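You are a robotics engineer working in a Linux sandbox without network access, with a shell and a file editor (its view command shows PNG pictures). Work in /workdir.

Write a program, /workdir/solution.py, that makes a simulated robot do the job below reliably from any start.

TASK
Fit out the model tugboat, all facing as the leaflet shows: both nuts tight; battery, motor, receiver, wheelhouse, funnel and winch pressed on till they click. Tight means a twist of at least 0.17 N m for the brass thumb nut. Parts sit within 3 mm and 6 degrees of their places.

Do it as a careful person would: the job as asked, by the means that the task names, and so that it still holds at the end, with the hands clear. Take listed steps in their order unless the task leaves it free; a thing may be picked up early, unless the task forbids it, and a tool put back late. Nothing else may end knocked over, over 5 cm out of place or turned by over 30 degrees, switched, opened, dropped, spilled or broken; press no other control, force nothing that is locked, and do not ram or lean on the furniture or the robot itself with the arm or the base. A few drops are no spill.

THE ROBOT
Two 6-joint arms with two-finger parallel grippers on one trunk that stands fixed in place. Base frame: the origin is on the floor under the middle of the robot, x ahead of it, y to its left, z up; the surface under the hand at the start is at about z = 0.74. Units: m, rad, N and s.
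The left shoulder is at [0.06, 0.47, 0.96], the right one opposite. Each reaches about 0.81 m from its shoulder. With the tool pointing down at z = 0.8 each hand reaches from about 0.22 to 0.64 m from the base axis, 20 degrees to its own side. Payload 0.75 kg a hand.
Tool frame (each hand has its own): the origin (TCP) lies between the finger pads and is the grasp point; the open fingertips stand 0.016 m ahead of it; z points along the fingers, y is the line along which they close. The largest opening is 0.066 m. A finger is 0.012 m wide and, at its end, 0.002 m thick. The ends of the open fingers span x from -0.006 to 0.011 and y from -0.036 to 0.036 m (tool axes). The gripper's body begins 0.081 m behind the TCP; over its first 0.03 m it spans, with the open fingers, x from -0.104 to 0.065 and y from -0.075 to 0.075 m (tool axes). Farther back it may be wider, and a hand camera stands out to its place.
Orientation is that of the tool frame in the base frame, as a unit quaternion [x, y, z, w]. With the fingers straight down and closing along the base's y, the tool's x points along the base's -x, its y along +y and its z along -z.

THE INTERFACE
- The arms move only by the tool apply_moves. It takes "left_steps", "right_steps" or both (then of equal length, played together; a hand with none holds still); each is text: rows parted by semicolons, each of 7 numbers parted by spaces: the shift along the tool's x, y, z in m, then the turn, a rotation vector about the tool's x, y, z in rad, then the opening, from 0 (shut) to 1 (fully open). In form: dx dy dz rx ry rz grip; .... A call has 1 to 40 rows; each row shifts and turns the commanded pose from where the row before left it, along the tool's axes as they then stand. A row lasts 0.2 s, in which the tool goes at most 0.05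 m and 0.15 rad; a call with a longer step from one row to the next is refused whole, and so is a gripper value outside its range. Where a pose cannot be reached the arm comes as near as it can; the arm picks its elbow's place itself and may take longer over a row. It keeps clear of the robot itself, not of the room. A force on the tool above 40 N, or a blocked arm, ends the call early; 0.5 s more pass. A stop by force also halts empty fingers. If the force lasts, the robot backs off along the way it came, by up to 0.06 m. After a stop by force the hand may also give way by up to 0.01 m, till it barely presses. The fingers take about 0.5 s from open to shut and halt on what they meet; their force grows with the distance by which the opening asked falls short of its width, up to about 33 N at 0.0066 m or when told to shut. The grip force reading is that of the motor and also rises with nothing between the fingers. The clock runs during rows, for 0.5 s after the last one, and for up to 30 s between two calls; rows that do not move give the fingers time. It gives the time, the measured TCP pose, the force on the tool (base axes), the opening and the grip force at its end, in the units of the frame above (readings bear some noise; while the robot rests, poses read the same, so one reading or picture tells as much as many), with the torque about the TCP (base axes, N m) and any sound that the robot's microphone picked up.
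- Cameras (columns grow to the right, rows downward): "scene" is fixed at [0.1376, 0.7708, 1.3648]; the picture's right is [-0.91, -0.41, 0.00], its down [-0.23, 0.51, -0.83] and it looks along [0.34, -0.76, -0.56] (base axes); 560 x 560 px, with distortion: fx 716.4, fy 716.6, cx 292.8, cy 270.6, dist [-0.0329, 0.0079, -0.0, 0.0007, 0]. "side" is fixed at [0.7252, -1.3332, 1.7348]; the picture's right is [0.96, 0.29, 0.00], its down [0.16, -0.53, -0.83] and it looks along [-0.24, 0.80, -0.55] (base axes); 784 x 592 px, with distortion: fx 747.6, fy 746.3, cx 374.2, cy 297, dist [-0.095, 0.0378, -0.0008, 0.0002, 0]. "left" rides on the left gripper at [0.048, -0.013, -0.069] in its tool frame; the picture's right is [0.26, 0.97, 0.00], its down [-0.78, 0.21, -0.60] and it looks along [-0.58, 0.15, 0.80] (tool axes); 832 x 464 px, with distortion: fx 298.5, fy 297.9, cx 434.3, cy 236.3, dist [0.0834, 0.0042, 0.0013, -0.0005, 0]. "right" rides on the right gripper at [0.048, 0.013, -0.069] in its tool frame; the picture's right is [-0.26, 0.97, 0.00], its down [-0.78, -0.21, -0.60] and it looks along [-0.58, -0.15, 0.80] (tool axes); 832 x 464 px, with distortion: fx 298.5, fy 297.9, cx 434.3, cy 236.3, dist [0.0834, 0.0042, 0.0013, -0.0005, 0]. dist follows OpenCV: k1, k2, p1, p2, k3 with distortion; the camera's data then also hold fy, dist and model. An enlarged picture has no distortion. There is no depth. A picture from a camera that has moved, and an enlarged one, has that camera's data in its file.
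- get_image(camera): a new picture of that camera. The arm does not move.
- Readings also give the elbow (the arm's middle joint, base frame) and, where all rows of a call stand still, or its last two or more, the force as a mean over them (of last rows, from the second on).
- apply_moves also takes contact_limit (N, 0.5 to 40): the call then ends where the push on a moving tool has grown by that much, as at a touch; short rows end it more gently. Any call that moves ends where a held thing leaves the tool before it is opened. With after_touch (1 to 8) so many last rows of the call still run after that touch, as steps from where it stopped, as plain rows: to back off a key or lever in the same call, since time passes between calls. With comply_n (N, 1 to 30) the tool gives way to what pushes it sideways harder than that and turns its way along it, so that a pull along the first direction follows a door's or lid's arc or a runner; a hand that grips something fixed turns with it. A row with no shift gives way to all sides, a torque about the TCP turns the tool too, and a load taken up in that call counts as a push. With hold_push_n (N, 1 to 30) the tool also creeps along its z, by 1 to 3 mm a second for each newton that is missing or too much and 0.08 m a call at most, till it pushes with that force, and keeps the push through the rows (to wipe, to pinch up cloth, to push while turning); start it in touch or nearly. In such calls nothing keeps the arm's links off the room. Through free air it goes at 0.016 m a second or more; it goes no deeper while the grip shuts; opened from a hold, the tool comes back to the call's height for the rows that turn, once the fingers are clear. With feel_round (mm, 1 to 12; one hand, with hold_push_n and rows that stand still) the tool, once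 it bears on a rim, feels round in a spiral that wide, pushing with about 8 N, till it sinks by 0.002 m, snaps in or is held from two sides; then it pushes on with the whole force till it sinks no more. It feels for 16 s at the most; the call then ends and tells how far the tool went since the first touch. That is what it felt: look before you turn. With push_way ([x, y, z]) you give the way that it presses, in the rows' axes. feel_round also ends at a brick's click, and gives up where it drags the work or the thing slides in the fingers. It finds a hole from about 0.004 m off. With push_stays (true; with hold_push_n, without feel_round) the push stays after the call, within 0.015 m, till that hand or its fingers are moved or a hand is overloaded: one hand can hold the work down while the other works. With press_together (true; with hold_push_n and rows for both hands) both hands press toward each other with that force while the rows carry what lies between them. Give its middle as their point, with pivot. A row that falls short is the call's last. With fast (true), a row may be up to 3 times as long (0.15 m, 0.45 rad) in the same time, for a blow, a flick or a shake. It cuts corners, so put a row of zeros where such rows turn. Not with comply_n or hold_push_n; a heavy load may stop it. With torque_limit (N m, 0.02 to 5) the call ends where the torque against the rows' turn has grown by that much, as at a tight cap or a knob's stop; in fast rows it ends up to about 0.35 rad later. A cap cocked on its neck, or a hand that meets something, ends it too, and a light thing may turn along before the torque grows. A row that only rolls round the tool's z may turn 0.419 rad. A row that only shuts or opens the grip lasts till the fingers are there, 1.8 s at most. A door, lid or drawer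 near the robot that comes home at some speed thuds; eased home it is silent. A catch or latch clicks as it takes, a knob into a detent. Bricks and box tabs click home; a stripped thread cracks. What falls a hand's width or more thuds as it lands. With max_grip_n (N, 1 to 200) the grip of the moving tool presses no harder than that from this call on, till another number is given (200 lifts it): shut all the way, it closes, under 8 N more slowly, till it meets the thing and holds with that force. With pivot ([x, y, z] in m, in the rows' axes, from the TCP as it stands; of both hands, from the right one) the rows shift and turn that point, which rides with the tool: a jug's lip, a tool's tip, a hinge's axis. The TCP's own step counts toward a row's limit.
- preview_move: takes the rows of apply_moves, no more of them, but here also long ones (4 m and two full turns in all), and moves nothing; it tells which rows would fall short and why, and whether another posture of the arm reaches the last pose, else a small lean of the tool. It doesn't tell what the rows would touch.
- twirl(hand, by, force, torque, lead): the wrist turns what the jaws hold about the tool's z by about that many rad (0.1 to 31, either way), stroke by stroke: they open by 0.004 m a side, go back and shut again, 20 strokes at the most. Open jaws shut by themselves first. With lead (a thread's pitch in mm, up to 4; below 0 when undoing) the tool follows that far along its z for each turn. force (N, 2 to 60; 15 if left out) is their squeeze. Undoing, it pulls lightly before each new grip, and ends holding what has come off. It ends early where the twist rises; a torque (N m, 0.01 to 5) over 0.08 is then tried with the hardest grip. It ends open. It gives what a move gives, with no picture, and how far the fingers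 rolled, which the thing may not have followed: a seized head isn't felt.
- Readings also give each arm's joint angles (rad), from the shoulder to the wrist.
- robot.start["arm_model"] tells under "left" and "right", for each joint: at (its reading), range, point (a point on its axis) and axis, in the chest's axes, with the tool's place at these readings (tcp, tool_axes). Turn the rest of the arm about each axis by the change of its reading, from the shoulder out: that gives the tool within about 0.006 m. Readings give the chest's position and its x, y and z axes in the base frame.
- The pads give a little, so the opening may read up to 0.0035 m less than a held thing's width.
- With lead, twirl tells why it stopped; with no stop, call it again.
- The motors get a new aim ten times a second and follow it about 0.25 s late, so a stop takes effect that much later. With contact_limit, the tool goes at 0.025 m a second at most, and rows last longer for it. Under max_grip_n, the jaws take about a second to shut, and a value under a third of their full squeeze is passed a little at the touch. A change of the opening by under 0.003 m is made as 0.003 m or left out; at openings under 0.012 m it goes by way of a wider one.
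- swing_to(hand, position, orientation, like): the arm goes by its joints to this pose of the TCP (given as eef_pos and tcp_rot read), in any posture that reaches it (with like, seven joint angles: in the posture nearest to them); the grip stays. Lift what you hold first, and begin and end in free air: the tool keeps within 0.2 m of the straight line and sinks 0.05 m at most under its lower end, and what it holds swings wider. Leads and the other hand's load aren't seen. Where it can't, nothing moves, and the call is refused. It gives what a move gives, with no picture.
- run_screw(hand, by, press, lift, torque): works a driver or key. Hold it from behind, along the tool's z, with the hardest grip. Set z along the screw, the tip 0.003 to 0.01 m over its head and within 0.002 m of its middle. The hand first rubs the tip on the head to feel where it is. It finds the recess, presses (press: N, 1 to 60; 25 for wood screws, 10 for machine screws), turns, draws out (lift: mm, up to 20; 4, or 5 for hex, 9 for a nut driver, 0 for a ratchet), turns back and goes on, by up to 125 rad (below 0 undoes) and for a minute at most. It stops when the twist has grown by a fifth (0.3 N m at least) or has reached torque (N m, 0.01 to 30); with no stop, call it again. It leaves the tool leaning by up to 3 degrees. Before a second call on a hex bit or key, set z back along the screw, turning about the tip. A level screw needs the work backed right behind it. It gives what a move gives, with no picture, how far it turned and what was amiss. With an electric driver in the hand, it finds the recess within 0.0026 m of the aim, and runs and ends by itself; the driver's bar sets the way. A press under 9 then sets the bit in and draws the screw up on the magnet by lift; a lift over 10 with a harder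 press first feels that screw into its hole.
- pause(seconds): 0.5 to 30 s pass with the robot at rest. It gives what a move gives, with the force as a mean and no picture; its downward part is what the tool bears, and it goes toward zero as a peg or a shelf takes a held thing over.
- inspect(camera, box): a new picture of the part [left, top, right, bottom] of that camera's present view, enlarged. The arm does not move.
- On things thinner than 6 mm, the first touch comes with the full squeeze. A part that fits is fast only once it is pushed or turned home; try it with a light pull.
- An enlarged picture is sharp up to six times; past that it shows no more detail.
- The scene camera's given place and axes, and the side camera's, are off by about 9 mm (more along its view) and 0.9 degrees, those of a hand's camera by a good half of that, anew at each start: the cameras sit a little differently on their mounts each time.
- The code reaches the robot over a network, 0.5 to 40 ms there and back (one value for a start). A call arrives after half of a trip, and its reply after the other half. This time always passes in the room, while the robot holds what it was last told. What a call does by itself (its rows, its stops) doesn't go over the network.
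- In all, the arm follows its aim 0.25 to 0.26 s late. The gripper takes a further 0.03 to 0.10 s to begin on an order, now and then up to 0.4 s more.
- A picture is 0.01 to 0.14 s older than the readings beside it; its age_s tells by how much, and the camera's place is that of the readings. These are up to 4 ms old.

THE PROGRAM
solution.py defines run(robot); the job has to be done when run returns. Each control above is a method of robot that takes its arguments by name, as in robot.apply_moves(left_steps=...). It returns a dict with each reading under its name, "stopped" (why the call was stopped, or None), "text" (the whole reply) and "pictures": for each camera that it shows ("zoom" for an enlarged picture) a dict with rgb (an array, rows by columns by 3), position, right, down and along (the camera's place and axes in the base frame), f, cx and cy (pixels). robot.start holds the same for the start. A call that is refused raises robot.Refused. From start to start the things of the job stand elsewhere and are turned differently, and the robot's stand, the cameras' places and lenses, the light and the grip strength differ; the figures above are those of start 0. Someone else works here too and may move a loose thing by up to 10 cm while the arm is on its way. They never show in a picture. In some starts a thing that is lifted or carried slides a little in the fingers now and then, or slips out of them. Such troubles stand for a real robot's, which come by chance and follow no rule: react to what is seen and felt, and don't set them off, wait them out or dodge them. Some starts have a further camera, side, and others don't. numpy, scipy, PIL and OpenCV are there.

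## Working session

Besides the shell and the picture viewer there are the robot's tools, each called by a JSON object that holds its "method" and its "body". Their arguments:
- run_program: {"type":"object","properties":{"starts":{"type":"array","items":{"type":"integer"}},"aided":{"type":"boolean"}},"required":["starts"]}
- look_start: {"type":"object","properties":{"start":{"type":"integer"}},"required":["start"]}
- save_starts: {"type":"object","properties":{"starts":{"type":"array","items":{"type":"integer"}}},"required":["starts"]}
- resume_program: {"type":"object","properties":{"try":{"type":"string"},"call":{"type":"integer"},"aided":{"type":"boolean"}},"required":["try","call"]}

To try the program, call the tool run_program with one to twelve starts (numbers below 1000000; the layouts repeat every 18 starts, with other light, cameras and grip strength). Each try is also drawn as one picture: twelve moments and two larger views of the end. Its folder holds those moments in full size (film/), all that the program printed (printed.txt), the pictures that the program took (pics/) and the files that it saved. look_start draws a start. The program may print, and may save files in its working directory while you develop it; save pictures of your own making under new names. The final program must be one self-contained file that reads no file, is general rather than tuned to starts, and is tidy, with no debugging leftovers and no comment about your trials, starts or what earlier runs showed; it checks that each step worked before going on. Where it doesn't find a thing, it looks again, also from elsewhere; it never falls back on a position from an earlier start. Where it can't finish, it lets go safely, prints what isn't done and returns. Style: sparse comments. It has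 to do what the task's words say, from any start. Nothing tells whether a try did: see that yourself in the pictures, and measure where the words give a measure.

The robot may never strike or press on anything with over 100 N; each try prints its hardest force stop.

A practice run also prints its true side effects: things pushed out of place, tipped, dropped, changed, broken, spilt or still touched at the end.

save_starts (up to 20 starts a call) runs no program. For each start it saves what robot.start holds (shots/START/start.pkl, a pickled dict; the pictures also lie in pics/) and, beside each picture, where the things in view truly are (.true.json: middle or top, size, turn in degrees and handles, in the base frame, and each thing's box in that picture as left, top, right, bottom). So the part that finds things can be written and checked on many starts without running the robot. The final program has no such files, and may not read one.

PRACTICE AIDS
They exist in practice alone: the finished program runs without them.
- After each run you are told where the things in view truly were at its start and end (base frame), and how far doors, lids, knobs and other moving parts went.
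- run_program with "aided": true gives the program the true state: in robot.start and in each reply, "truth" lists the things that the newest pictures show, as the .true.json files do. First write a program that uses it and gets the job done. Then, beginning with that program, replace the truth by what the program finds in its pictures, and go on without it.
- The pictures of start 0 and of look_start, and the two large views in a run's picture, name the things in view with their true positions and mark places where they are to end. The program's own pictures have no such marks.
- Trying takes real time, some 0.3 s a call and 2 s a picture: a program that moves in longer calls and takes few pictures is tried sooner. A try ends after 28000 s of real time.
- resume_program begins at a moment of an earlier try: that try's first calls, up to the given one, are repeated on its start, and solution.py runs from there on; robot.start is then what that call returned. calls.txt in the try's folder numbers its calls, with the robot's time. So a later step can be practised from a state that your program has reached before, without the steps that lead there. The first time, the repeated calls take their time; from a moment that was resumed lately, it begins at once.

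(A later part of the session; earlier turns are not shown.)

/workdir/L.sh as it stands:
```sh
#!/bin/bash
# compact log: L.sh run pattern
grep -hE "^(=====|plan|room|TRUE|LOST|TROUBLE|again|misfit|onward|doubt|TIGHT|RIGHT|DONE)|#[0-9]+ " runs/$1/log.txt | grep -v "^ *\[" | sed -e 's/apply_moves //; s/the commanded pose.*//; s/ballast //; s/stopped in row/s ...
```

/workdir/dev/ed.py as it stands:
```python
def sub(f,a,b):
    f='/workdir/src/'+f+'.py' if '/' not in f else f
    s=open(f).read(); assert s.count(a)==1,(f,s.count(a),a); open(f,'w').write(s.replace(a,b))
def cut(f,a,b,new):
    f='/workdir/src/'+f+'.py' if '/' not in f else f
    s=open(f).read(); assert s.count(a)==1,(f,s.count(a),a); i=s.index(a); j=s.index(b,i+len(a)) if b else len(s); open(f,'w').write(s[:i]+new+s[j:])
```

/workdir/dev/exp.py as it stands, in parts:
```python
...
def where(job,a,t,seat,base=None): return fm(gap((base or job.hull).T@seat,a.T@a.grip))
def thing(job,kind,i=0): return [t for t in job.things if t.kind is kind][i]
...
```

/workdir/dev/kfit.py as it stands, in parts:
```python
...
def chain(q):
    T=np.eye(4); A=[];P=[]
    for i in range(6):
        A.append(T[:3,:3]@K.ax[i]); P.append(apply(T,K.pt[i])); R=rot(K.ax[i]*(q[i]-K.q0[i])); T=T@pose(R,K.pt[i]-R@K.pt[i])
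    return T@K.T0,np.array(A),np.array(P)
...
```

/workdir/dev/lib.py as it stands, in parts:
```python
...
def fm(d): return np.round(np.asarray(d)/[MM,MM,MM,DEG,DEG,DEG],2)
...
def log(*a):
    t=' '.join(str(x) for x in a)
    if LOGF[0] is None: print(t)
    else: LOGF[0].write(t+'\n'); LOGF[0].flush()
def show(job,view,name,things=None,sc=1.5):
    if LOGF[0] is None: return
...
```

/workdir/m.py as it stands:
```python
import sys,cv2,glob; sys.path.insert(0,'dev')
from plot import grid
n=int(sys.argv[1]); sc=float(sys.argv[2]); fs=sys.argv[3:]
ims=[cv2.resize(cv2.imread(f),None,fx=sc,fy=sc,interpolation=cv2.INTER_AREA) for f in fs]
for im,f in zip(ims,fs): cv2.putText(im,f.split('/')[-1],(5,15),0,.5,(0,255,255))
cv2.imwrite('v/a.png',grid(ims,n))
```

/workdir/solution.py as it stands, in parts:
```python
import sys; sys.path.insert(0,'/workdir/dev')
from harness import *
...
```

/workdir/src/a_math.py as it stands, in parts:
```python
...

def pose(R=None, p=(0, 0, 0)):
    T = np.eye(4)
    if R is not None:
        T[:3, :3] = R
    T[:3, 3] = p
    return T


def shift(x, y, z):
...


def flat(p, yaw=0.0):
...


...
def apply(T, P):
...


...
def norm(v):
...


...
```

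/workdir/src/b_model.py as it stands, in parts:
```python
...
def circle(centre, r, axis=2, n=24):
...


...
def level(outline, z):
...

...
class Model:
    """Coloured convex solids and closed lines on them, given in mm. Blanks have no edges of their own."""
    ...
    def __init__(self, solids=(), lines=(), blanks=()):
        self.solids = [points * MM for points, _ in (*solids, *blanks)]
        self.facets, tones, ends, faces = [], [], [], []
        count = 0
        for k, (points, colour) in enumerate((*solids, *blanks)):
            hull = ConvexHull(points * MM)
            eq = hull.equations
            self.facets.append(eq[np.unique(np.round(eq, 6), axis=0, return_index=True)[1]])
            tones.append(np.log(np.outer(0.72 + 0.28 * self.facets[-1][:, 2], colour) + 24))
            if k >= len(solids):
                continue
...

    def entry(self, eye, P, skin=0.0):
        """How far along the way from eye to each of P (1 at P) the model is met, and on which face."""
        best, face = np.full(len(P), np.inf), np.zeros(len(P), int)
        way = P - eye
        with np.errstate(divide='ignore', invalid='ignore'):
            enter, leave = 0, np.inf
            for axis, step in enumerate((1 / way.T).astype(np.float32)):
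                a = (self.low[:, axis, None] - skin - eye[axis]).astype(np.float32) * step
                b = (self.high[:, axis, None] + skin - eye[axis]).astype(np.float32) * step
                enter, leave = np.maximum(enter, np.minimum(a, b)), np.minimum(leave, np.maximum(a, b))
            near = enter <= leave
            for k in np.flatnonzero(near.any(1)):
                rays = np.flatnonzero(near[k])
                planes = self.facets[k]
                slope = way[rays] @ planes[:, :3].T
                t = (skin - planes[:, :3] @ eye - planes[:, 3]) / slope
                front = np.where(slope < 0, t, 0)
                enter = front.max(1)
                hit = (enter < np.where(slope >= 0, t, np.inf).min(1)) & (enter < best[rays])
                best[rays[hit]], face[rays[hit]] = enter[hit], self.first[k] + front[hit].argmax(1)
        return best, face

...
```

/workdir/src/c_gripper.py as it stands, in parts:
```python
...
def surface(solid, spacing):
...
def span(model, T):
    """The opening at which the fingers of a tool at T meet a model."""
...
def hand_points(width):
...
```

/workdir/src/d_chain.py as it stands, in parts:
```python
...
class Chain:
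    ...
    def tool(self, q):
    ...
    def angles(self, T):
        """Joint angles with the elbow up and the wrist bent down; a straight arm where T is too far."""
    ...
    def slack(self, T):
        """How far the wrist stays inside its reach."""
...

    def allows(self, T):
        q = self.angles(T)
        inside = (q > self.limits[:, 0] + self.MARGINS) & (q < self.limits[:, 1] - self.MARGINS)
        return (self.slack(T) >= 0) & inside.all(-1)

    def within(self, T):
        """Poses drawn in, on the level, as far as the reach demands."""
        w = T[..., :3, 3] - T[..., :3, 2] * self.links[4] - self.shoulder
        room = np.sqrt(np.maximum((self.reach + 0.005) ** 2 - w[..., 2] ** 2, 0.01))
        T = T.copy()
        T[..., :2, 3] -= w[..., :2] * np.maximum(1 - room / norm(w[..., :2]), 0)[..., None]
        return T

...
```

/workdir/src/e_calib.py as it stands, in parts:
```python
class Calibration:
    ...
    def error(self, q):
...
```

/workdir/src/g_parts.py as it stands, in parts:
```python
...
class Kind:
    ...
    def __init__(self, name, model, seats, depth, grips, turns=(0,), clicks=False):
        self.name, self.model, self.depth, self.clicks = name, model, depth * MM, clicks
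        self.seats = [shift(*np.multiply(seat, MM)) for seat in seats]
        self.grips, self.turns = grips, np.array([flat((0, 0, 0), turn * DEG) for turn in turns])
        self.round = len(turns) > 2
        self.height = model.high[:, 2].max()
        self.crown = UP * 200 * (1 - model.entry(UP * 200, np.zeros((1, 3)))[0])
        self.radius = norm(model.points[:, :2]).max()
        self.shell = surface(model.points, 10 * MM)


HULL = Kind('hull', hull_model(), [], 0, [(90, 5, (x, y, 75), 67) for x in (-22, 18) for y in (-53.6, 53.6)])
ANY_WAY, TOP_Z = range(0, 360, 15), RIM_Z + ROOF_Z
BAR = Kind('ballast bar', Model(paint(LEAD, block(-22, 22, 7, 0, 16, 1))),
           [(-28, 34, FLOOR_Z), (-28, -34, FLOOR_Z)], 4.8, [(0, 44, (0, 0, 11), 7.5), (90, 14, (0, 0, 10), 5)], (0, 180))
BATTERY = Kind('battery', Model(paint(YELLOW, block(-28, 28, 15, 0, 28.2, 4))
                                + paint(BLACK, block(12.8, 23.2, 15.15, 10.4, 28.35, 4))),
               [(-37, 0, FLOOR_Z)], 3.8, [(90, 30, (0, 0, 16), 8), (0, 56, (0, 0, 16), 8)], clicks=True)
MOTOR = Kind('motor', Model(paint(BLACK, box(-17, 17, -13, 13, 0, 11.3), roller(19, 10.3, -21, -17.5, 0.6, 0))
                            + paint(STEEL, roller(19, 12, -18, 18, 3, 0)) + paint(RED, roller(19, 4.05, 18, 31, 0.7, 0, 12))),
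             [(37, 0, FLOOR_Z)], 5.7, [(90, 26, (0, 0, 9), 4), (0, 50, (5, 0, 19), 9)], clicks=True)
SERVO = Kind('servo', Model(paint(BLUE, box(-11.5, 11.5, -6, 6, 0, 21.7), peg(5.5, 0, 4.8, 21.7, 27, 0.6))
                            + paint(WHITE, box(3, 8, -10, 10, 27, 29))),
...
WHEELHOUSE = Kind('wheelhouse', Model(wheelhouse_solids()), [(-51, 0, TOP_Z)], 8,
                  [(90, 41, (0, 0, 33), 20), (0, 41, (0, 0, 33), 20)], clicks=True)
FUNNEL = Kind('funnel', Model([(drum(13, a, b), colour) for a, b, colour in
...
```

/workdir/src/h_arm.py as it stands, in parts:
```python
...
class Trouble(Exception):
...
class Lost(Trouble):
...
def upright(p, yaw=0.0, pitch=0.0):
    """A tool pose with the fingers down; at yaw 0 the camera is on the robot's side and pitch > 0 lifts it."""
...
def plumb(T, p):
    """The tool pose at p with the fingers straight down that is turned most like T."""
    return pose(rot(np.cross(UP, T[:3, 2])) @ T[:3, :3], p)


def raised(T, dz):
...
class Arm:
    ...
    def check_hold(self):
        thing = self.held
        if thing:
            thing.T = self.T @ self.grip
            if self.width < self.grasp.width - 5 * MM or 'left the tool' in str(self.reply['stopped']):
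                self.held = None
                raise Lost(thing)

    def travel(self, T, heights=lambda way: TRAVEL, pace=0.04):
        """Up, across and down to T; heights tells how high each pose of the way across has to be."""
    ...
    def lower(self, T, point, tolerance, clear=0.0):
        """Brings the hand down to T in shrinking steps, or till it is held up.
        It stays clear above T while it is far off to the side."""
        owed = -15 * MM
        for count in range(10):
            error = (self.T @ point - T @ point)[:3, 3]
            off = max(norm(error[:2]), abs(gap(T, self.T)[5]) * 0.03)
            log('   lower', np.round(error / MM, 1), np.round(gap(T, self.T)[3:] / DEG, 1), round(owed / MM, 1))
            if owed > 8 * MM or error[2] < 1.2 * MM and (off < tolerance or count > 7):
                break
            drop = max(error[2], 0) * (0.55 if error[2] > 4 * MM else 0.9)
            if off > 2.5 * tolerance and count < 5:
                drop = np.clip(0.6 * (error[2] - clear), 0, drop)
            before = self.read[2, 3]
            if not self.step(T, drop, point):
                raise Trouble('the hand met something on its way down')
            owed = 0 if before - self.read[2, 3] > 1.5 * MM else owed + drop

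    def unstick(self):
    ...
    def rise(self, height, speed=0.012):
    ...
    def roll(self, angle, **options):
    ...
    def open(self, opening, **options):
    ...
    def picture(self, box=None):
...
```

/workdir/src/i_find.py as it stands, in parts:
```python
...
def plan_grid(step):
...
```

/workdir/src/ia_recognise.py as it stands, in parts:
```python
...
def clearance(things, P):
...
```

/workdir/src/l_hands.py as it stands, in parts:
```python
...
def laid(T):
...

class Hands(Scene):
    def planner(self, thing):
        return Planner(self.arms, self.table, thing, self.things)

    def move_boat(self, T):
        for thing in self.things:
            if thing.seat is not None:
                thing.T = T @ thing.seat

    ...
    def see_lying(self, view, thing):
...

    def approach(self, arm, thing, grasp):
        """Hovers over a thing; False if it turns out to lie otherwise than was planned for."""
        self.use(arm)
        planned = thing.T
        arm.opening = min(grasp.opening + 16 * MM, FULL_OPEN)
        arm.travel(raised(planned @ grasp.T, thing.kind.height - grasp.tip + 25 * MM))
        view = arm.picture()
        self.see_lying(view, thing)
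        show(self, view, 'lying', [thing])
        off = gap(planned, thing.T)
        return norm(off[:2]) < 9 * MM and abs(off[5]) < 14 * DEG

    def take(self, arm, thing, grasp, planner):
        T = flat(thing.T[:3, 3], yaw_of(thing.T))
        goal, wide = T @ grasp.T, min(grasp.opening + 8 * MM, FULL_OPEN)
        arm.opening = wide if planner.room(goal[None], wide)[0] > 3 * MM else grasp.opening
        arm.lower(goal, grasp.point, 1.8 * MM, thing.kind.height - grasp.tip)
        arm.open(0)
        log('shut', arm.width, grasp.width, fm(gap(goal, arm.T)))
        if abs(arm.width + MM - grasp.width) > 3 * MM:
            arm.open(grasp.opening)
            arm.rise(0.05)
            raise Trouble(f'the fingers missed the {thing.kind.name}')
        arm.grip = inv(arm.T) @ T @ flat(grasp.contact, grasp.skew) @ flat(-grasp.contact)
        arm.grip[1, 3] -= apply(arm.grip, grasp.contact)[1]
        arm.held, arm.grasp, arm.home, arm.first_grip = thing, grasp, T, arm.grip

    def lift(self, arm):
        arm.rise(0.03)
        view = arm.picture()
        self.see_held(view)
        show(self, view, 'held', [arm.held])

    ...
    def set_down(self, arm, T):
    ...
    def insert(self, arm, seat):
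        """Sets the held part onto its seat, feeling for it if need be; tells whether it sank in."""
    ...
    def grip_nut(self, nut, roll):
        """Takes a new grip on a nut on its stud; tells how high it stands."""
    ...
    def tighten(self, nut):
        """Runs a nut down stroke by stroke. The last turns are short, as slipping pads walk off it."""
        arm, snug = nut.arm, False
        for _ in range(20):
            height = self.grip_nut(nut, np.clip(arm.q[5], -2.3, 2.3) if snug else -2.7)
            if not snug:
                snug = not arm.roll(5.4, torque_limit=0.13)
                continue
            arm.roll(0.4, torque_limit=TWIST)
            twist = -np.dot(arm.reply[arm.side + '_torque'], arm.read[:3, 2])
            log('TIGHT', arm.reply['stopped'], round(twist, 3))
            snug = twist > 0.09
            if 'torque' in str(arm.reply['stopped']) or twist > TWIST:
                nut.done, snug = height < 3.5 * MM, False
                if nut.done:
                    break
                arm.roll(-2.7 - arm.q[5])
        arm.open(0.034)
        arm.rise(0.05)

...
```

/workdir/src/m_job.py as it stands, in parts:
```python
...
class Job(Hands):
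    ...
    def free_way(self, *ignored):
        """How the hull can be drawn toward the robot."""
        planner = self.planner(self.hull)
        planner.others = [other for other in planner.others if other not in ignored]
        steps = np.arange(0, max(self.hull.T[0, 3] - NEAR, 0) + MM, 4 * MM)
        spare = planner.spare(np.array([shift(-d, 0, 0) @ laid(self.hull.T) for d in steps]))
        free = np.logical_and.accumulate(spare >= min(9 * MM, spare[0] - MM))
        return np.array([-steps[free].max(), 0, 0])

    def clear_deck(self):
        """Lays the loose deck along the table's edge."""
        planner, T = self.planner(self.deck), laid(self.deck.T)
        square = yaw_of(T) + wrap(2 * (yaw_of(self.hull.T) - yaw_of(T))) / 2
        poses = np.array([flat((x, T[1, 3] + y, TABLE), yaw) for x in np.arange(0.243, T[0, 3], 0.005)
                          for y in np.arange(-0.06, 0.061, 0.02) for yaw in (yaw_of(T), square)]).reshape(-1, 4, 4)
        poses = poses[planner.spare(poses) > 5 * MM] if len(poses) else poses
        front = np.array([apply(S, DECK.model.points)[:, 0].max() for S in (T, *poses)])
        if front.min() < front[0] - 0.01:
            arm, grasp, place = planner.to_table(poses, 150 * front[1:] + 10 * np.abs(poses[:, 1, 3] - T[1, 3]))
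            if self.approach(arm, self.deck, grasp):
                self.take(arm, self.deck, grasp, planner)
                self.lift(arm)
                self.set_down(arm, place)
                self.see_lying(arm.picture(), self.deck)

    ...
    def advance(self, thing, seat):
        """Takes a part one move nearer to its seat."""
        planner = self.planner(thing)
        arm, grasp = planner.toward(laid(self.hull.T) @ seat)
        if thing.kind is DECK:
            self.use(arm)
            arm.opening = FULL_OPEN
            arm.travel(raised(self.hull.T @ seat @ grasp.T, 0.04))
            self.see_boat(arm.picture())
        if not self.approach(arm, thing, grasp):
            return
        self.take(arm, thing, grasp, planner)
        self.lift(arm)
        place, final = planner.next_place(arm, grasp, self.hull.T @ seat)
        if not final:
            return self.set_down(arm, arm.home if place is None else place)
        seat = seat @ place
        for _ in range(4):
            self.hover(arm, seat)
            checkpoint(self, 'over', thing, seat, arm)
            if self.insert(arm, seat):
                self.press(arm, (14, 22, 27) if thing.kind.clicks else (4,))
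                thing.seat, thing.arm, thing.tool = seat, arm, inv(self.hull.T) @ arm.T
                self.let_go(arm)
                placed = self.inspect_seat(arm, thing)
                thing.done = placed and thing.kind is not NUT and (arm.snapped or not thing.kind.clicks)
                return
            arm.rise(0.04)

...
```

```bash
cd /workdir; grep -n "" runs/033_start9/log.txt | sed -n '25,85p' | cut -c1-170; tail -12 runs/033_start9/log.txt | cut -c1-120; python3 m.py 2 0.6 $(ls runs/033_start9/o*_hover.jpg runs/033_start9/o*_seated.jpg)
```

```text
25:   lower [-0.2  1.1  3.2] [-0.6  0.2  0.1] 0.0
26:   lower [ 0.7 -1.4  1.7] [ 0.2 -0.1  0. ] 2.8
27:   lower [ 0.8 -1.9  0.6] [ 0.3 -0.1  0. ] 4.4
28:   lower [ 0.3 -0.5 -0.3] [0.1 0.  0. ] 4.9
29:shut 0.0239 0.025 [ 0.12  1.06  0.47 -0.38  0.13  0.04]
30:held thumb nut 0.54 70 [-0.21  0.11 -0.04  0.02 -0.1   0.03] slid 0.59 67 [ 0.37  0.34 -1.33  1.11 -0.37 -0.08]
31:onward 0.4 inf
32:  #308 apply_moves {} | stopped in row 8 (left hand): the held thing left the tool; the commanded pose is now the measured one
33:LOST the thumb nut is not where it was
34:again [(np.float64(0.5971585403530492), array([[1.   , 0.   , 0.   , 0.252],
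35:       [0.   , 1.   , 0.   , 0.094],
36:       [0.   , 0.   , 1.   , 0.74 ],
37:       [0.   , 0.   , 0.   , 1.   ]]))]
38:plan thumb nut left w 25 tilt 0 skew 0 cost 0.1 0.3
39:likeness thumb nut 0.76
40:locate thumb nut 0.48 58 [ 1.17 -0.35  0.03 -0.02  0.01 -0.03]
41:   lower [ 0.5 -0.4 39.9] [-0.4  0.2 -0.3] -15.0
42:   lower [ 0.6 -0.8 17.5] [-0.2  0.1  0.2] 0.0
43:   lower [ 0.1 -0.6  7.8] [-0.2  0.2  0.4] 0.0
44:   lower [ 0.1 -0.6  3.5] [-0.1  0.1  0.2] 0.0
45:   lower [-0.5  0.5 -0.2] [-0.3  0.2  0.2] 0.0
46:shut 0.0236 0.025 [ 0.46  0.5   0.54 -0.3   0.2  -0.05]
47:held thumb nut 0.31 68 [-0.47 -0.07 -0.02 -0.04 -0.06 -0.01] slid 0.36 67 [-0.95 -0.41  0.92 -2.29  0.86  0.21]
48:onward 0.4 inf
49:held thumb nut 0.22 66 [-0.54 -0.1  -0.02 -0.03 -0.11  0.02] slid 0.49 68 [-2.12 -1.76  0.74 -3.07 -2.89  0.02]
50:locate deck 0.86 418 [-1.58  0.08  0.84 -0.08 -0.05 -0.09]
51:== checkpoint over_325 call 325
52:   lower [ 0.6 -0.4 12. ] [ 2.8 -4.3 -0.1] -15.0
53:   lower [ 1.8 -1.9  6.7] [ 0.4 -2.1 -0.5] 0.0
54:   lower [-0.6 -1.5  1.9] [-0.6 -1.6  0.3] 0.0
55:   lower [-0.4 -1.5  1.9] [-0.8 -1.4  0.1] 1.1
56:   lower [-0.3 -1.5  1.9] [-0.6 -1.1  0. ] 2.3
57:   lower [-0.2 -1.6  1.8] [-0.6 -0.7 -0. ] 3.4
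58:   lower [-0.  -1.6  1.8] [-0.4 -0.5 -0. ] 5.0
59:   lower [ 0.  -1.5  1.8] [-0.3 -0.3 -0.1] 6.6
60:   lower [ 0.5 -1.3  1.5] [-0.1 -0.3 -0.1] 8.2
61:at [-1.4  -0.16 14.53  0.12 -0.32  0.11] [ 0.4  -2.19 10.95]
62:at [ 0.72  0.33 14.72  0.33 -0.74  0.1 ] [ 1.88 -3.88  6.35]
63:  #335 apply_moves {'hold_push_n': 5, 'feel_round': 4} | the left tool went since the first touch: [0.0021, -0.0045, -0.0096] stopped in row 2 (left hand): it sank and
64:at [-3.76 -1.13  5.2  -0.53 -1.15  0.99] [0.33 0.22 4.87]
65:pressed 4 [385.5  53.8 850.6] [ 1.74 -1.16  5.26]
66:locate deck 0.86 496 [ 0.54  0.38  0.8  -0.05 -0.   -0.1 ]
67:locate thumb nut 0.5 55 [-2.18 -0.12 -1.07  0.45 -1.8   0.03]
68:locate deck 0.88 456 [-0.12 -0.05  0.8  -0.    0.04 -0.01]
69:locate thumb nut 0.54 57 [-0.95  0.33 -3.73 -0.03 -0.05 -0.01]
70:   lower [ 0.6  1.7 45.6] [-2.8  1.5 -0. ] -15.0
71:   lower [ 1.  -0.6 23.4] [-0.6  0.8  0.6] 0.0
72:   lower [0.1 0.5 9.7] [-0.6  0.1  0. ] 0.0
73:   lower [ 0.  -0.5  5.2] [0.2 0.  0.1] 0.0
74:   lower [-1.2  0.4  1.3] [ 0.1 -0.1  0.1] 0.0
75:   lower [-0.8 -0.4 -0.9] [0.1 0.2 0.1] 0.0
76:nut 0.3 width 0.0234 [-0.3 -0.7 23.2]
77:locate deck 0.9 457 [-0.35  0.04  1.24 -0.03 -0.39  0.18]
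78:locate thumb nut 0.68 64 [-0.66 -0.37 -7.92  0.06 -0.12 -0.01]
79:   lower [ 0.9 -1.9 11.5] [0.4 0.5 0. ] -15.0
80:   lower [ 0.9 -1.7 11.6] [ 0.3  0.4 -0.4] -8.7
81:   lower [-0.6 -1.1  9. ] [0.1 0.3 0.2] 0.0
82:   lower [-0.4 -1.2  7.7] [0.2 0.6 0.3] 4.9
83:   lower [ 0.5 -0.2  5.1] [ 0.3  0.4 -0. ] 0.0
84:   lower [ 0.4 -0.6  3.4] [ 0.3  0.6 -0. ] 0.0
85:   lower [-0.8  0.9 -2.9] [-0.1 -0.3 -0.1] 0.0
   lower [ 0.3  0.5 -2.8] [0.1 0.4 0. ] -15.0
nut 0.0 width 0.0236 [-0.2  0.8 21.2]
locate deck 0.9 413 [-0.85  0.29  1.23 -0.11 -0.36  0.01]
locate thumb nut 0.66 62 [-0.49 -0.52 -7.98  0.04 -0.05 -0.01]
   lower [ 2.3 -4.1 13.7] [0.7 0.7 0. ] -15.0
   lower [-0.3 -2.7  9. ] [ 0.2  0.5 -0.1] 0.0
   lower [-1.1 -1.5  5.3] [0.2 0.5 0.1] 0.0
   lower [-0.4  0.3  5.3] [ 0.2  0.3 -0.2] 2.9
   lower [0.  0.1 5.3] [ 0.2  0.3 -0.3] 5.8
   lower [ 0.3 -0.5  5.4] [ 0.3  0.4 -0.3] 8.8
nut 0.0 width 0.0 [-2.7  0.5 32.7]
TROUBLE the fingers missed the thumb nut
```

View /workdir/v/a.png

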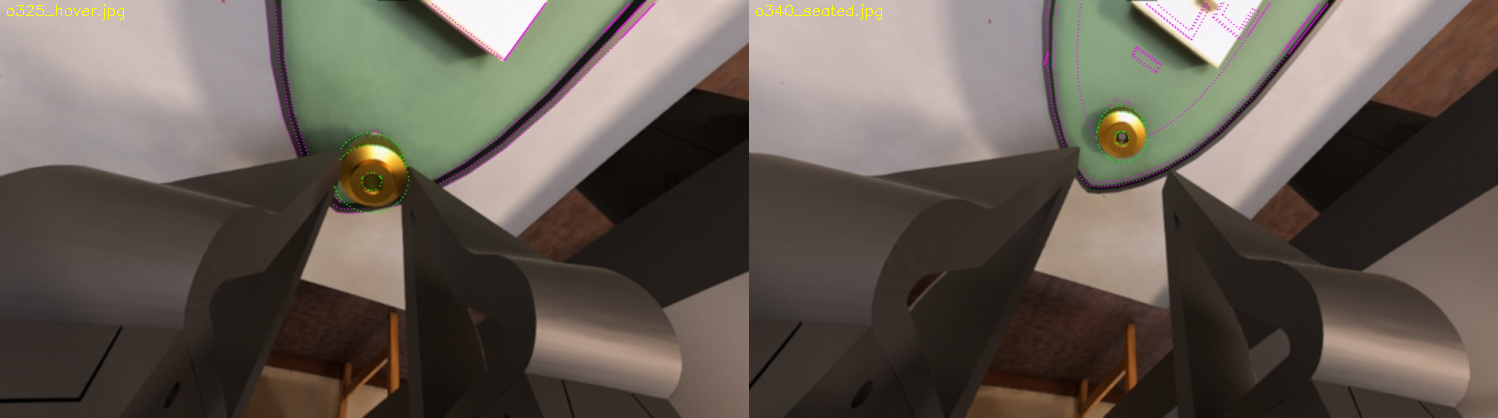

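```bash
cd /workdir; cat > /tmp/e4.py <<'EOF'
import sys; sys.path.insert(0,'/workdir/dev')
from ed import *
sub('h_arm','''        owed = -15 * MM
        for count in range(10):''','''        owed = 0
        for count in range(12):''')
sub('h_arm','''            if owed > 8 * MM or error[2] < 1.2 * MM and (off < tolerance or count > 7):
''','''            held_up = owed > 24 * MM or owed > 2 * MM and self.force[2] > 7
            if held_up or error[2] < 1.2 * MM and (off < tolerance or count > 7):
''')
sub('h_arm','''round(owed / MM, 1))''','''round(owed / MM, 1), self.force[2])''')
sub('g_parts','''[(90, 41, (0, 0, 33), 20), (0, 41, (0, 0, 33), 20)]''','''[(90, 41, (0, 0, 25), 20), (0, 41, (0, 0, 25), 20)]''')
EOF
python3 /tmp/e4.py
```

```text
(no output)
```

{"method": "resume_program", "body": {"try": "024_start9", "call": 274, "aided": true}}

```text
start 9: the program ran to its end; ended at 1377 s after 375 calls; force stops 0; side effects: none; picture: runs/034_start9/film.png
truly, at the start (base frame, m): open tugboat hull middle [0.47, -0.06, 0.788], turned -91.0 degrees; green tugboat deck middle [0.296, -0.069, 0.754], turned -88.0 degrees; blue rudder servo middle [0.283, -0.298, 0.754], turned 17.0 degrees; ballast bar middle [0.449, -0.301, 0.748], turned 49.0 degrees; ballast bar middle [0.349, -0.351, 0.748], turned 159.0 degrees; yellow battery pack middle [0.372, 0.206, 0.754], turned 106.0 degrees; drive motor middle [0.463, 0.168, 0.755], turned -158.0 degrees; red radio receiver middle [0.272, 0.192, 0.748], turned -170.0 degrees; brass thumb nut middle [0.454, -0.404, 0.748], turned 151.0 degrees; brass thumb nut middle [0.6, -0.292, 0.748], turned -151.0 degrees; white wheelhouse middle [0.598, 0.023, 0.762], turned -84.0 degrees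; orange funnel middle [0.286, -0.411, 0.761], turned 67.0 degrees; towing winch middle [0.621, -0.137, 0.753], turned -159.0 degrees; capstan drum middle [0.443, -0.49, 0.778], turned -90.0 degrees; planked capstan base middle [0.453, -0.65, 0.798], turned -90.0 degrees
truly, at the end (base frame, m): open tugboat hull middle [0.383, -0.065, 0.788], turned -90.0 degrees; green tugboat deck middle [0.383, -0.064, 0.836], turned -90.0 degrees; brass thumb nut middle [0.382, -0.195, 0.834], turned 129.0 degrees; brass thumb nut middle [0.384, 0.055, 0.834], turned 11.0 degrees; white wheelhouse middle [0.383, -0.018, 0.866], turned -90.0 degrees; orange funnel middle [0.383, -0.072, 0.865], turned -17.0 degrees; towing winch middle [0.383, -0.118, 0.857], turned -90.0 degrees; capstan drum middle [0.443, -0.49, 0.778], turned -90.0 degrees; tugboat leaflet middle [0.772, -0.025, 0.873], turned -87.0 degrees
```

```bash
cd /workdir; ./L.sh 034_start9; grep -E "^nut" runs/034_start9/log.txt | cut -d' ' -f2 | tr '\n' ' '
```

```text
===== thumb nut call 274 t 0 | plan thumb nut right w 25 tilt 10 skew 0 cost 0.2 4.4 | #284 {} | stop 6 (right hand): the held thing left the tool; | LOST the thumb nut is not where it was | again [(np.float64(0.5912947347979003), array([[ 1. , 0. , 0. , 0.594], | plan thumb nut right w 25 tilt 10 skew 0 cost 0.2 4.4 | onward 14.9 4.4 | plan thumb nut left w 25 tilt 0 skew 0 cost 0.0 0.3 | onward 0.4 inf | #436 {'torque_limit': 0.13} | stop 3 (left hand): the torque grew by the amount asked; | #446 {'torque_limit': 0.25} | stop 3 (left hand): the torque grew by the amount asked; | TIGHT stop 3 (left hand): the torque grew by the amount asked; | TRUE thumb nut [ 0.6 1. 1. 112. ] tilt 0 | 
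===== thumb nut call 448 t 392 | plan thumb nut right w 25 tilt 0 skew 0 cost 0.1 0.1 | onward 0.2 inf | #541 {'torque_limit': 0.13} | stop 3 (right hand): the torque grew by the amount asked; | #546 {'torque_limit': 0.25} | stop 3 (right hand): the torque grew by the amount asked; | TIGHT stop 3 (right hand): the torque grew by the amount asked; | TRUE thumb nut [ 0.6 -1. 1. -133. ] tilt 0 | TRUE thumb nut [ 0.6 0. 1. 101. ] tilt 0 | 
===== wheelhouse call 548 t 701 | plan wheelhouse left w 41 tilt 40 skew 20 cost 6.2 6.2 | onward 12.6 4.9 | plan wheelhouse right w 41 tilt 5 skew 0 cost 0.1 0.6 | onward 0.5 inf | #589 p22 | heard: snap | TRUE wheelhouse [-0.4 0. 1. 0. ] tilt 0 | 
===== funnel call 593 t 844 | plan funnel right w 26 tilt 0 skew 0 cost 0.0 0.1 | onward 0.1 inf | #619 p22 | heard: snap | TRUE funnel [-0.4 0. 1. 73. ] tilt 0 | 
===== winch call 623 t 907 | plan winch right w 28 tilt 20 skew 0 cost 1.5 3.8 | onward 3.7 inf | #643 feel | the right : [-0.0023, -0.0035, -0.006] stop 2 (right hand): sank; | #645 p22 | heard: snap | TRUE winch [-0.7 0. 1. 0. ] tilt 0 | 
4.5 4.1 3.4 3.2 1.7 1.5 0.0 0.0 0.0 7.2 5.9 5.1 4.8 3.5 2.6 1.9 1.2 0.4 
```

```bash
cd /workdir; grep -h "^shut" runs/034_start9/log.txt runs/024_start[09]/log.txt | cut -d' ' -f2,3 | sort -k2 | uniq | tr '\n' ';'; cp -r src /tmp/src_a; cat > src/j_plan.py <<'EOF'


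# ---------------------------------------------------------------- grasps and ways

GAP = 4 * MM
PLATFORM_X, PLATFORM_Z = 0.168, 0.845
SKEWS = (0, -10, 10, -20, 20, -30, 30)
DETOUR = 4.0
YAWS = np.array([flat((0, 0, 0), yaw * DEG) for yaw in range(0, 360, 30)])


class Thing:
    """Its seat is its pose in the hull's axes once it is set in; it is done once it is also fast."""

    seat, done, fallen = None, False, False

    def __init__(self, kind, T):
        self.kind, self.model, self.T = kind, kind.model, T

    @property
    def tumbled(self):
        return self.T[2, 2] < np.cos(20 * DEG)


class Grasp:
    """A tool pose in a part's axes. A skewed one turns the part square as the fingers shut."""

    def __init__(self, kind, grip, turn, tilt, skew, turning):
        way, width, (x, y, z), tip = grip
        depth = 1.5 if turning else z - tip
        if not turning:
            z = max(z, tip + depth * np.cos(tilt) + 5 * abs(np.sin(tilt)))
        self.contact, self.point = np.array([x, y, z]) * MM, shift(*(TIP - UP * depth * MM))
        self.T, self.square = (upright(self.contact, (way - 90) * DEG + turn + s, tilt) @ inv(self.point) for s in (skew, 0))
        self.width, self.tilt = width * MM, tilt
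        self.opening = (width / np.cos(skew) + 18 * abs(np.tan(skew))) * MM + 2 * GAP
        if kind in SMALL:
            sound = abs(span(kind.model, self.square) - self.width) < 2.5 * MM
        else:
            sound = kind.model.room(apply(self.T, BODY_POINTS) - UP * 4 * MM).min() > 3 * MM
        self.cost = (skew / 0.2) ** 2 if sound and self.opening <= FULL_OPEN else np.inf


@functools.cache
def grasps(kind, skew=0, turning=False):
    """Turning grasps, for parts that have tumbled, come from all round."""
    return [Grasp(kind, grip, turn, tilt * DEG, skew * DEG, turning) for grip in kind.grips for turn in (0, np.pi)
            for tilt in (range(-175, 181, 5) if turning else range(-50, 51, 5))]


def levelled(tools):
    """Tool poses swung about the fingertips till the fingers close on the level."""
    y = tools[..., :3, 1] * [1, 1, 0] + 1e-9
    x = np.cross(y, tools[..., :3, 2]) + 1e-18
    out = tools.copy()
    out[..., :3, :3] = np.stack([v / norm(v)[..., None] for v in (x, y, np.cross(x, y))], -1)
    out[..., :3, 3] += (tools - out)[..., :3, :3] @ TIP
    return out


class Planner:
    """Weighs the ways of moving one thing among the others."""

    def __init__(self, arms, table, thing, things):
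        self.arms, self.table, self.thing, self.kind = arms, table, thing, thing.kind
        self.others = [other for other in things if other is not thing and (thing.seat is None or other.seat is None)]
        self.turning = thing.tumbled
        self.choice = grasps(self.kind, 0, self.turning)

    def room(self, tools, opening, load=np.zeros((0, 3))):
        """The least distance of the hand and the points of its load from all else, for each tool pose."""
        P = np.float32(np.vstack([load, hand_points(opening)]) @ tools[:, :3, :3].transpose(0, 2, 1) + tools[:, None, :3, 3])
        free = np.minimum(self.table.room(P), np.maximum(P[..., 0] - PLATFORM_X, P[..., 2] - PLATFORM_Z))
        least = np.minimum(free.min(1), P[:, -len(BODY_POINTS):, 2].min(1) - TABLE - 6 * MM)
        least[P[..., 2].min(1) < TABLE + MM] = -1
        for other in self.others:
            if norm(tools[:, :2, 3] - other.T[:2, 3]).min() < other.kind.radius + 0.26:
                near = P[..., 2] < other.T[2, 3] + other.kind.height + 2 * MM
                near[near] = norm(P[near][:, :2] - other.T[:2, 3]) < other.kind.radius + 25 * MM
                np.minimum.at(least, np.nonzero(near)[0], other.model.room(apply(inv(other.T), P[near] - UP * 1.5 * MM)))
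        return least

    def heights(self, arm, way):
        """How high the hand has to be on a way for it and its load to pass over everything."""
        levels = np.arange(TABLE + 0.02, TRAVEL + 0.03, 0.01)
        tools = np.repeat(way[:, None], len(levels), 1)
        tools[..., 2, 3] = levels - 16 * MM
        free = self.room(arm.chain.within(tools).reshape(-1, 4, 4), arm.width, apply(arm.grip, self.kind.shell))
        needed = np.where(free.reshape(len(way), -1) < 15 * MM, levels + 0.01, TABLE).max(1)
        needed = np.maximum(needed, np.maximum(np.r_[needed[1:], 0], np.r_[0, needed[:-1]]))
        return np.minimum(np.maximum.accumulate(needed), np.maximum.accumulate(needed[::-1])[::-1])

    def judge(self, arm, choice, poses, give=0.0):
        """The cost of each grasp at each of the thing's poses; infinite where it cannot be had."""
        tools = poses[:, None] @ np.array([grasp.T for grasp in choice])
        askew, tilt = np.abs(tools[..., 2, 1]), np.arccos(np.clip(-tools[..., 2, 2], -1, 1))
        cost = np.array([grasp.cost for grasp in choice]) + (tilt / 0.6) ** 2 + (askew / 0.25) ** 2
        cost[(askew > 0.7) | (tilt > 1.05)] = np.inf
        openings = np.array([grasp.opening for grasp in choice])
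        for opening in set(openings):
            which = tuple(np.argwhere(np.isfinite(cost) & (openings == opening)).T)
            T = levelled(tools[which])
            extra = 3 * np.exp(-np.maximum(arm.chain.slack(T), 0) / 0.02)
            extra[~(arm.chain.allows(T, give) & arm.chain.allows(raised(T, 0.05), give))] = np.inf
            left = np.flatnonzero(np.isfinite(extra))
            for k in range(0, len(left), 200):
                free = self.room(T[left[k:k + 200]], opening)
                extra[left[k:k + 200]] += np.where(free > -give * MM, 4 * np.exp(-np.maximum(free, 0) / 0.004), np.inf)
            cost[which] += extra
        return cost

    def judge_seat(self, arm, choice, seat, give=0.0):
        """Parts are best pressed on straight from above, and nuts can only be turned so."""
        tilt = np.arccos(np.clip([-(seat @ grasp.T)[2, 2] for grasp in choice], -1, 1))
        return self.judge(arm, choice, seat @ self.kind.turns, give) + (tilt / (0.1 if self.kind is NUT else 0.2)) ** 2

    def spare(self, P):
        """How much bare table is left round each set of points."""
        return np.min([clearance(self.others, P), self.table.room(P), self.table.at(self.table.edge, P) + self.kind.radius / 8], (0, 2))

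    def footprints(self, poses):
        corner, grid = self.thing.model.relief
        cells = np.argwhere(grid[::4, ::4, 1] < 2 * MM) * 4
        return level(corner[:2] + cells * MM, 2 * MM) @ poses[:, :3, :3].transpose(0, 2, 1) + poses[:, None, :3, 3]

    def stands(self, apart):
        """Level poses on the freest stretches of the table, by place and yaw."""
        P = plan_grid(0.012).reshape(-1, 3)
        P = P[(P[:, 0] > 0.235) & (P[:, 0] < 0.62) & (np.abs(P[:, 1]) < 0.42) & (self.table.at(self.table.edge, P) > 0.06)]
        rings = (np.vstack([circle(UP * 2 * MM, r * share) for share in (0.4, 1)]) for r in self.kind.radius + np.array([0, 0.024, 0.048]))
        spare = np.array([self.spare(P[:, None] + ring).clip(0, 0.024) for ring in rings])
        places = []
        for i in np.argsort(-spare.sum(0)):
            if spare[0, i] > 9 * MM and all(norm(P[i] - p) > apart for p in places):
                places.append(P[i])
        return np.array([flat(p) @ YAWS for p in places]).reshape(-1, len(YAWS), 4, 4)

    def weigh(self, poses):
        self.poses = poses.reshape(-1, 4, 4)
        self.cost = np.array([self.judge(arm, self.choice, self.poses) for arm in self.arms])

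    def onward(self):
        """For each arm and grasp: the least cost of setting the thing down, and of all that is left to do then."""
        return (self.cost + self.left[:, None]).min(1, initial=np.inf)

    def picks(self):
        """The cost of taking the thing as it lies, by arm, square grasp, skew and turn."""
        skews = SKEWS if self.kind in SMALL and not self.kind.round and not self.turning else (0,)
        cost = np.array([[self.judge(arm, grasps(self.kind, skew, self.turning), self.thing.T @ self.kind.turns)
                          for skew in skews] for arm in self.arms])
        return cost.transpose(0, 3, 1, 2)

    def choose(self, picks, onward):
        total = picks + onward[:, :, None, None]
        arm, grasp, skew, turn = np.unravel_index(total.argmin(), total.shape)
        if np.isinf(total.min()):
            raise Trouble(f'no grasp on the {self.kind.name} leads on')
        chosen = grasps(self.kind, SKEWS[skew], self.turning)[grasp]
        log('plan', self.kind.name, self.arms[arm].side, 'w', round(chosen.width / MM), 'tilt', round(chosen.tilt / DEG), 'skew', SKEWS[skew], 'cost', round(picks[arm, grasp, skew, turn], 1), round(onward[arm, grasp], 1))
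        self.thing.T = self.thing.T @ self.kind.turns[turn]
        return self.arms[arm], chosen

    def toward(self, seat):
        """The arm and grasp with which to begin the way to a seat, if need be by way of stands on the table."""
        if self.turning:
            return self.toward_upright()
        picks = self.picks()
        onward = direct = np.array([self.judge_seat(arm, self.choice, seat).min(0) for arm in self.arms])
        self.weigh(np.zeros((0, 4, 4)))
        self.left = np.zeros(0)
        roundabout = (picks.min((2, 3)) + direct).min() > picks.min() + direct.min() + DETOUR
        if self.kind in SMALL and (roundabout or self.thing.fallen):
            self.weigh(self.stands(0.034))
            for _ in range(3):
                left = (self.cost + onward[:, None]).min((0, 2)).reshape(-1, len(YAWS))
                self.left = DETOUR + (np.repeat(left.min(1), len(YAWS)) if self.kind.round else left.ravel())
                onward = np.minimum(direct, self.onward())
        return self.choose(picks, onward)

    def toward_upright(self):
        """The same for the way back onto the part's foot, a quarter turn at a time."""
        rests = [R for R in self.kind.rests if R[2, 2] > self.thing.T[2, 2] + 0.5 or R[2, :3] @ self.thing.T[2, :3] > 0.8]
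        self.weigh(self.stands(0.09)[:8, :, None] @ np.array(rests))
        standing, height = self.poses[:, 2, 2] > 0.99, (self.poses[:, 2, :3] @ self.kind.shell.T).ptp(1)
        self.left = np.where(standing, 0, np.inf)
        for _ in range(4):
            self.left = np.where(standing, 0, DETOUR + 60 * height + (self.cost + self.onward()[:, None]).min((0, 2)))
        return self.choose(self.picks(), self.onward())

    def next_place(self, arm, seat):
        """Where to put the thing as it now sits in the fingers: a turn on its seat, or else a pose on the table."""
        actual = copy.copy(arm.grasp)
        actual.T, actual.cost, actual.opening = inv(arm.grip), 0, actual.width + 2 * GAP
        direct = self.judge_seat(arm, [actual], seat, give=1.5)[:, 0] + (np.inf if self.turning else 0)
        misfit = np.array([norm(gap(grasp.T, actual.T) * [30, 30, 30, 1, 1, 1]) for grasp in self.choice])
        detour = self.cost[self.arms.index(arm)] + self.left[:, None] + np.where(misfit < misfit.min() + 0.25, 20 * misfit, np.inf)
        log('onward', round(direct.min(), 1), round(detour.min(initial=np.inf) - 20 * misfit.min(), 1), round(misfit.min(), 2))
        if direct.min() + 20 * misfit.min() < detour.min(initial=np.inf):
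            return self.kind.turns[direct.argmin()], None
        if np.isinf(detour).all():
            return None, arm.home
        place, grasp = np.unravel_index(detour.argmin(), detour.shape)
        return None, self.poses[place] @ self.choice[grasp].T @ arm.grip

    def to_table(self, poses, costs):
        """The arm, grasp and pose for a move to one of the poses."""
        self.weigh(poses)
        self.left = costs
        arm, grasp = self.choose(self.picks(), self.onward())
        return arm, grasp, poses[(self.cost[self.arms.index(arm), :, self.choice.index(grasp)] + costs).argmin()]
EOF
cat > /tmp/e5.py <<'EOF'
import sys; sys.path.insert(0,'/workdir/dev')
from ed import *
sub('j_plan','''(self.poses[:, 2, :3] @ self.kind.shell.T).ptp(1)''','''np.ptp(self.poses[:, 2, :3] @ self.kind.shell.T, axis=1)''')
cut('d_chain','    def allows(','    def within(','''    def allows(self, T, give=0.0):
        q, margins = self.angles(T), self.MARGINS * (1 - give / 3)
        inside = (q > self.limits[:, 0] + margins) & (q < self.limits[:, 1] - margins)
        return (self.slack(T) >= -3 * MM * give) & inside.all(-1)

''')
sub('b_model','''        self.solids = [points * MM for points, _ in (*solids, *blanks)]
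''','''        self.painted, self.solids = solids, [points * MM for points, _ in (*solids, *blanks)]
''')
sub('b_model','''    def entry(self, eye''','''    def moved(self, T):
        return Model([(apply(T, points * MM) / MM, colour) for points, colour in self.painted])

    def entry(self, eye''')
sub('g_parts','''        self.shell = surface(model.points, 10 * MM)
''','''        self.shell = surface(model.points, 10 * MM)
        self.middle = np.average((model.low + model.high) / 2, 0, (model.high - model.low).prod(1))

    @functools.cached_property
    def rests(self):
        """The poses that the part topples into from each of its six sides, the upright one first."""
        planes, poses = ConvexHull(self.model.points).equations, [np.eye(4)]
        for down in (*np.eye(3), *-np.eye(3)[:2]):
            for _ in range(0 if self.round else 12):
                down = planes[(planes[:, :3] @ down / -(planes[:, :3] @ self.middle + planes[:, 3])).argmax(), :3]
            R = turn_onto(down, -UP)
            poses.append(pose(R, np.r_[-(R @ self.middle)[:2], (self.model.points @ down).max()]))
        return np.array(poses)
''')
sub('a_math','''def pose(R=None''','''def turn_onto(a, b):
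    """The least turn that brings the direction a onto b."""
    axis = np.cross(a, b) + [0, 1e-12, 0]
    return rot(axis / norm(axis) * np.arctan2(norm(axis), np.dot(a, b)))


def pose(R=None''')
sub('h_arm','''    return pose(rot(np.cross(UP, T[:3, 2])) @ T[:3, :3], p)''','''    return pose(turn_onto(T[:3, 2], -UP) @ T[:3, :3], p)''')
sub('h_arm','''                self.held = None
                raise Lost(thing)''','''                self.held, thing.fallen = None, True
                raise Lost(thing)''')
sub('g_parts','''[(90, 41, (0, 0, 25), 20), (0, 41, (0, 0, 25), 20)]''','''[(90, 40, (0, 0, 24), 20), (0, 40, (0, 0, 24), 20)]''')
cut('l_hands','    def approach(','    def lift(','''    def approach(self, arm, thing, grasp):
        """Hovers over a thing; False if it turns out to lie otherwise than was planned for."""
        self.use(arm)
        planned, goal = thing.T, levelled(thing.T @ grasp.T)
        arm.opening = min(grasp.opening + 16 * MM, FULL_OPEN)
        arm.travel(raised(goal, overlap(thing, goal) + 25 * MM))
        view = arm.picture()
        self.see_lying(view, thing)
        show(self, view, 'lying', [thing])
        off = gap(planned, thing.T)
        return norm(off[:3]) < 9 * MM and norm(off[3:]) < 14 * DEG

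    def take(self, arm, thing, grasp, planner):
        goal, wide = levelled(thing.T @ grasp.T), min(grasp.opening + 8 * MM, FULL_OPEN)
        arm.opening = wide if planner.room(goal[None], wide)[0] > 3 * MM else grasp.opening
        arm.lower(goal, grasp.point, 1.8 * MM, overlap(thing, goal))
        arm.open(0)
        log('shut', arm.width, grasp.width, fm(gap(goal, arm.T)))
        if abs(arm.width + MM - grasp.width) > 3 * MM:
            arm.open(grasp.opening)
            arm.rise(0.05)
            raise Trouble(f'the fingers missed the {thing.kind.name}')
        grip = inv(arm.T) @ thing.T
        R = turn_onto(grip[:3, :3] @ grasp.square[:3, 1], (0, 1, 0)) @ grip[:3, :3]
        arm.grip = arm.first_grip = pose(R, apply(grip, grasp.contact) * [1, 0, 1] - R @ grasp.contact)
        arm.held, arm.grasp, arm.home = thing, grasp, thing.T

''')
sub('l_hands','''class Hands(Scene):''','''def overlap(thing, tool):
    """How far the fingertips reach down past a thing's top."""
    return apply(thing.T, thing.kind.shell)[:, 2].max() - apply(tool, TIP)[2] + 5 * MM * abs(tool[2, 0])


class Hands(Scene):''')
sub('l_hands','''            height = self.grip_nut(nut, np.clip(arm.q[5], -2.3, 2.3) if snug else -2.7)
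            if not snug:
                snug = not arm.roll(5.4, torque_limit=0.13)''','''            height = self.grip_nut(nut, np.clip(arm.q[5], -2.3, 2.3) if snug else -2.77)
            if not snug:
                snug = not arm.roll(5.55, torque_limit=0.13)''')
sub('m_job','''        place, final = planner.next_place(arm, grasp, self.hull.T @ seat)
        if not final:
            return self.set_down(arm, arm.home if place is None else place)
        seat = seat @ place
''','''        turn, place = planner.next_place(arm, self.hull.T @ seat)
        if turn is None:
            return self.set_down(arm, place)
        seat = seat @ turn
''')
sub('m_job','''planner.spare(np.array([shift(-d, 0, 0) @ laid(self.hull.T) for d in steps]))''','''planner.spare(planner.footprints(np.array([shift(-d, 0, 0) @ laid(self.hull.T) for d in steps])))''')
sub('m_job','''poses[planner.spare(poses) > 5 * MM]''','''poses[planner.spare(planner.footprints(poses)) > 5 * MM]''')
EOF
python3 /tmp/e5.py; cat > dev/r1.py <<'EOF'
from harness import *
for k in SMALL:
    print(k.name,np.round(k.middle/MM,1),[(np.round(R[2,:3],2).tolist(),round(R[2,3]/MM)) for R in k.rests[1:]])
    G=grasps(k,0,True); print('   ',[''.join('#' if np.isfinite(g.cost) else '.' for g in G[i:i+72:2]) for i in range(0,len(G),144)])
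EOF
python3 dev/r1.py
```

```text
0.0038 0.005;0.0039 0.005;0.0109 0.012;0.0129 0.014;0.0219 0.023;0.0236 0.025;0.0239 0.025;0.0241 0.026000000000000002;0.0248 0.026000000000000002;0.025 0.026000000000000002;0.0273 0.028;0.0311 0.032;0.0313 0.032;0.0396 0.041;0.0414 0.041;0.043 0.044;0.0431 0.044;0.0433 0.044;0.0434 0.044;0.0553 0.056;ballast bar [0. 0. 8.] [([-1.0, 0.0, 0.0], 22), ([-0.0, -1.0, 0.0], 7), ([-0.0, 0.0, -1.0], 16), ([1.0, 0.0, 0.0], 22), ([-0.0, 1.0, 0.0], 7)]
    ['####################################', '####################################']
battery [ 1.9  0.  14.7] [([-1.0, 0.0, 0.0], 28), ([0.0, -1.0, 0.0], 15), ([0.0, 0.0, -1.0], 28), ([1.0, 0.0, 0.0], 28), ([0.0, 1.0, 0.0], 15)]
    ['####################################', '####################################']
motor [-0.2  0.  15. ] [([-0.0, 0.0, 1.0], 0), ([-0.0, -0.99, -0.13], 14), ([-0.0, -0.13, -0.99], 31), ([1.0, 0.0, 0.0], 21), ([-0.0, 0.99, -0.13], 14)]
    ['####################################', '####################################']
servo [ 0.6  0.  12.4] [([-1.0, 0.0, 0.0], 12), ([-0.0, -0.99, 0.15], 6), ([0.45, 0.0, -0.89], 25), ([1.0, 0.0, 0.0], 12), ([-0.0, 0.99, 0.15], 6)]
    ['####################################', '#################.........##########']
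receiver [0. 0. 8.] [([-1.0, 0.0, 0.0], 11), ([-0.0, -1.0, 0.0], 16), ([-0.0, 0.0, -1.0], 16), ([1.0, 0.0, 0.0], 11), ([-0.0, 1.0, 0.0], 16)]
    ['####################################', '####################################']
thumb nut [0.  0.  9.3] [([-1.0, 0.0, 0.0], 12), ([-0.0, -1.0, 0.0], 12), ([-0.0, 0.0, -1.0], 16), ([1.0, 0.0, 0.0], 12), ([-0.0, 1.0, 0.0], 12)]
    ['####################################']
wheelhouse [-0.1  0.  18.2] [([-1.0, 0.0, 0.07], 19), ([-0.0, -1.0, 0.08], 19), ([-0.3, 0.0, -0.95], 39), ([1.0, 0.0, 0.08], 19), ([-0.0, 1.0, 0.08], 19)]
    ['####################################', '####################################']
funnel [ 0.  0. 21.] [([-1.0, 0.0, 0.0], 13), ([-0.0, -1.0, 0.0], 13), ([-0.0, 0.0, -1.0], 42), ([1.0, 0.0, 0.0], 13), ([-0.0, 1.0, 0.0], 13)]
    ['####################################']
winch [ 0.  0. 10.] [([-0.99, 0.0, -0.13], 11), ([-0.0, -0.99, -0.15], 15), ([-0.13, 0.0, -0.99], 26), ([0.99, 0.0, -0.13], 11), ([-0.0, 0.99, -0.15], 15)]
    ['####################################', '####################################']
```

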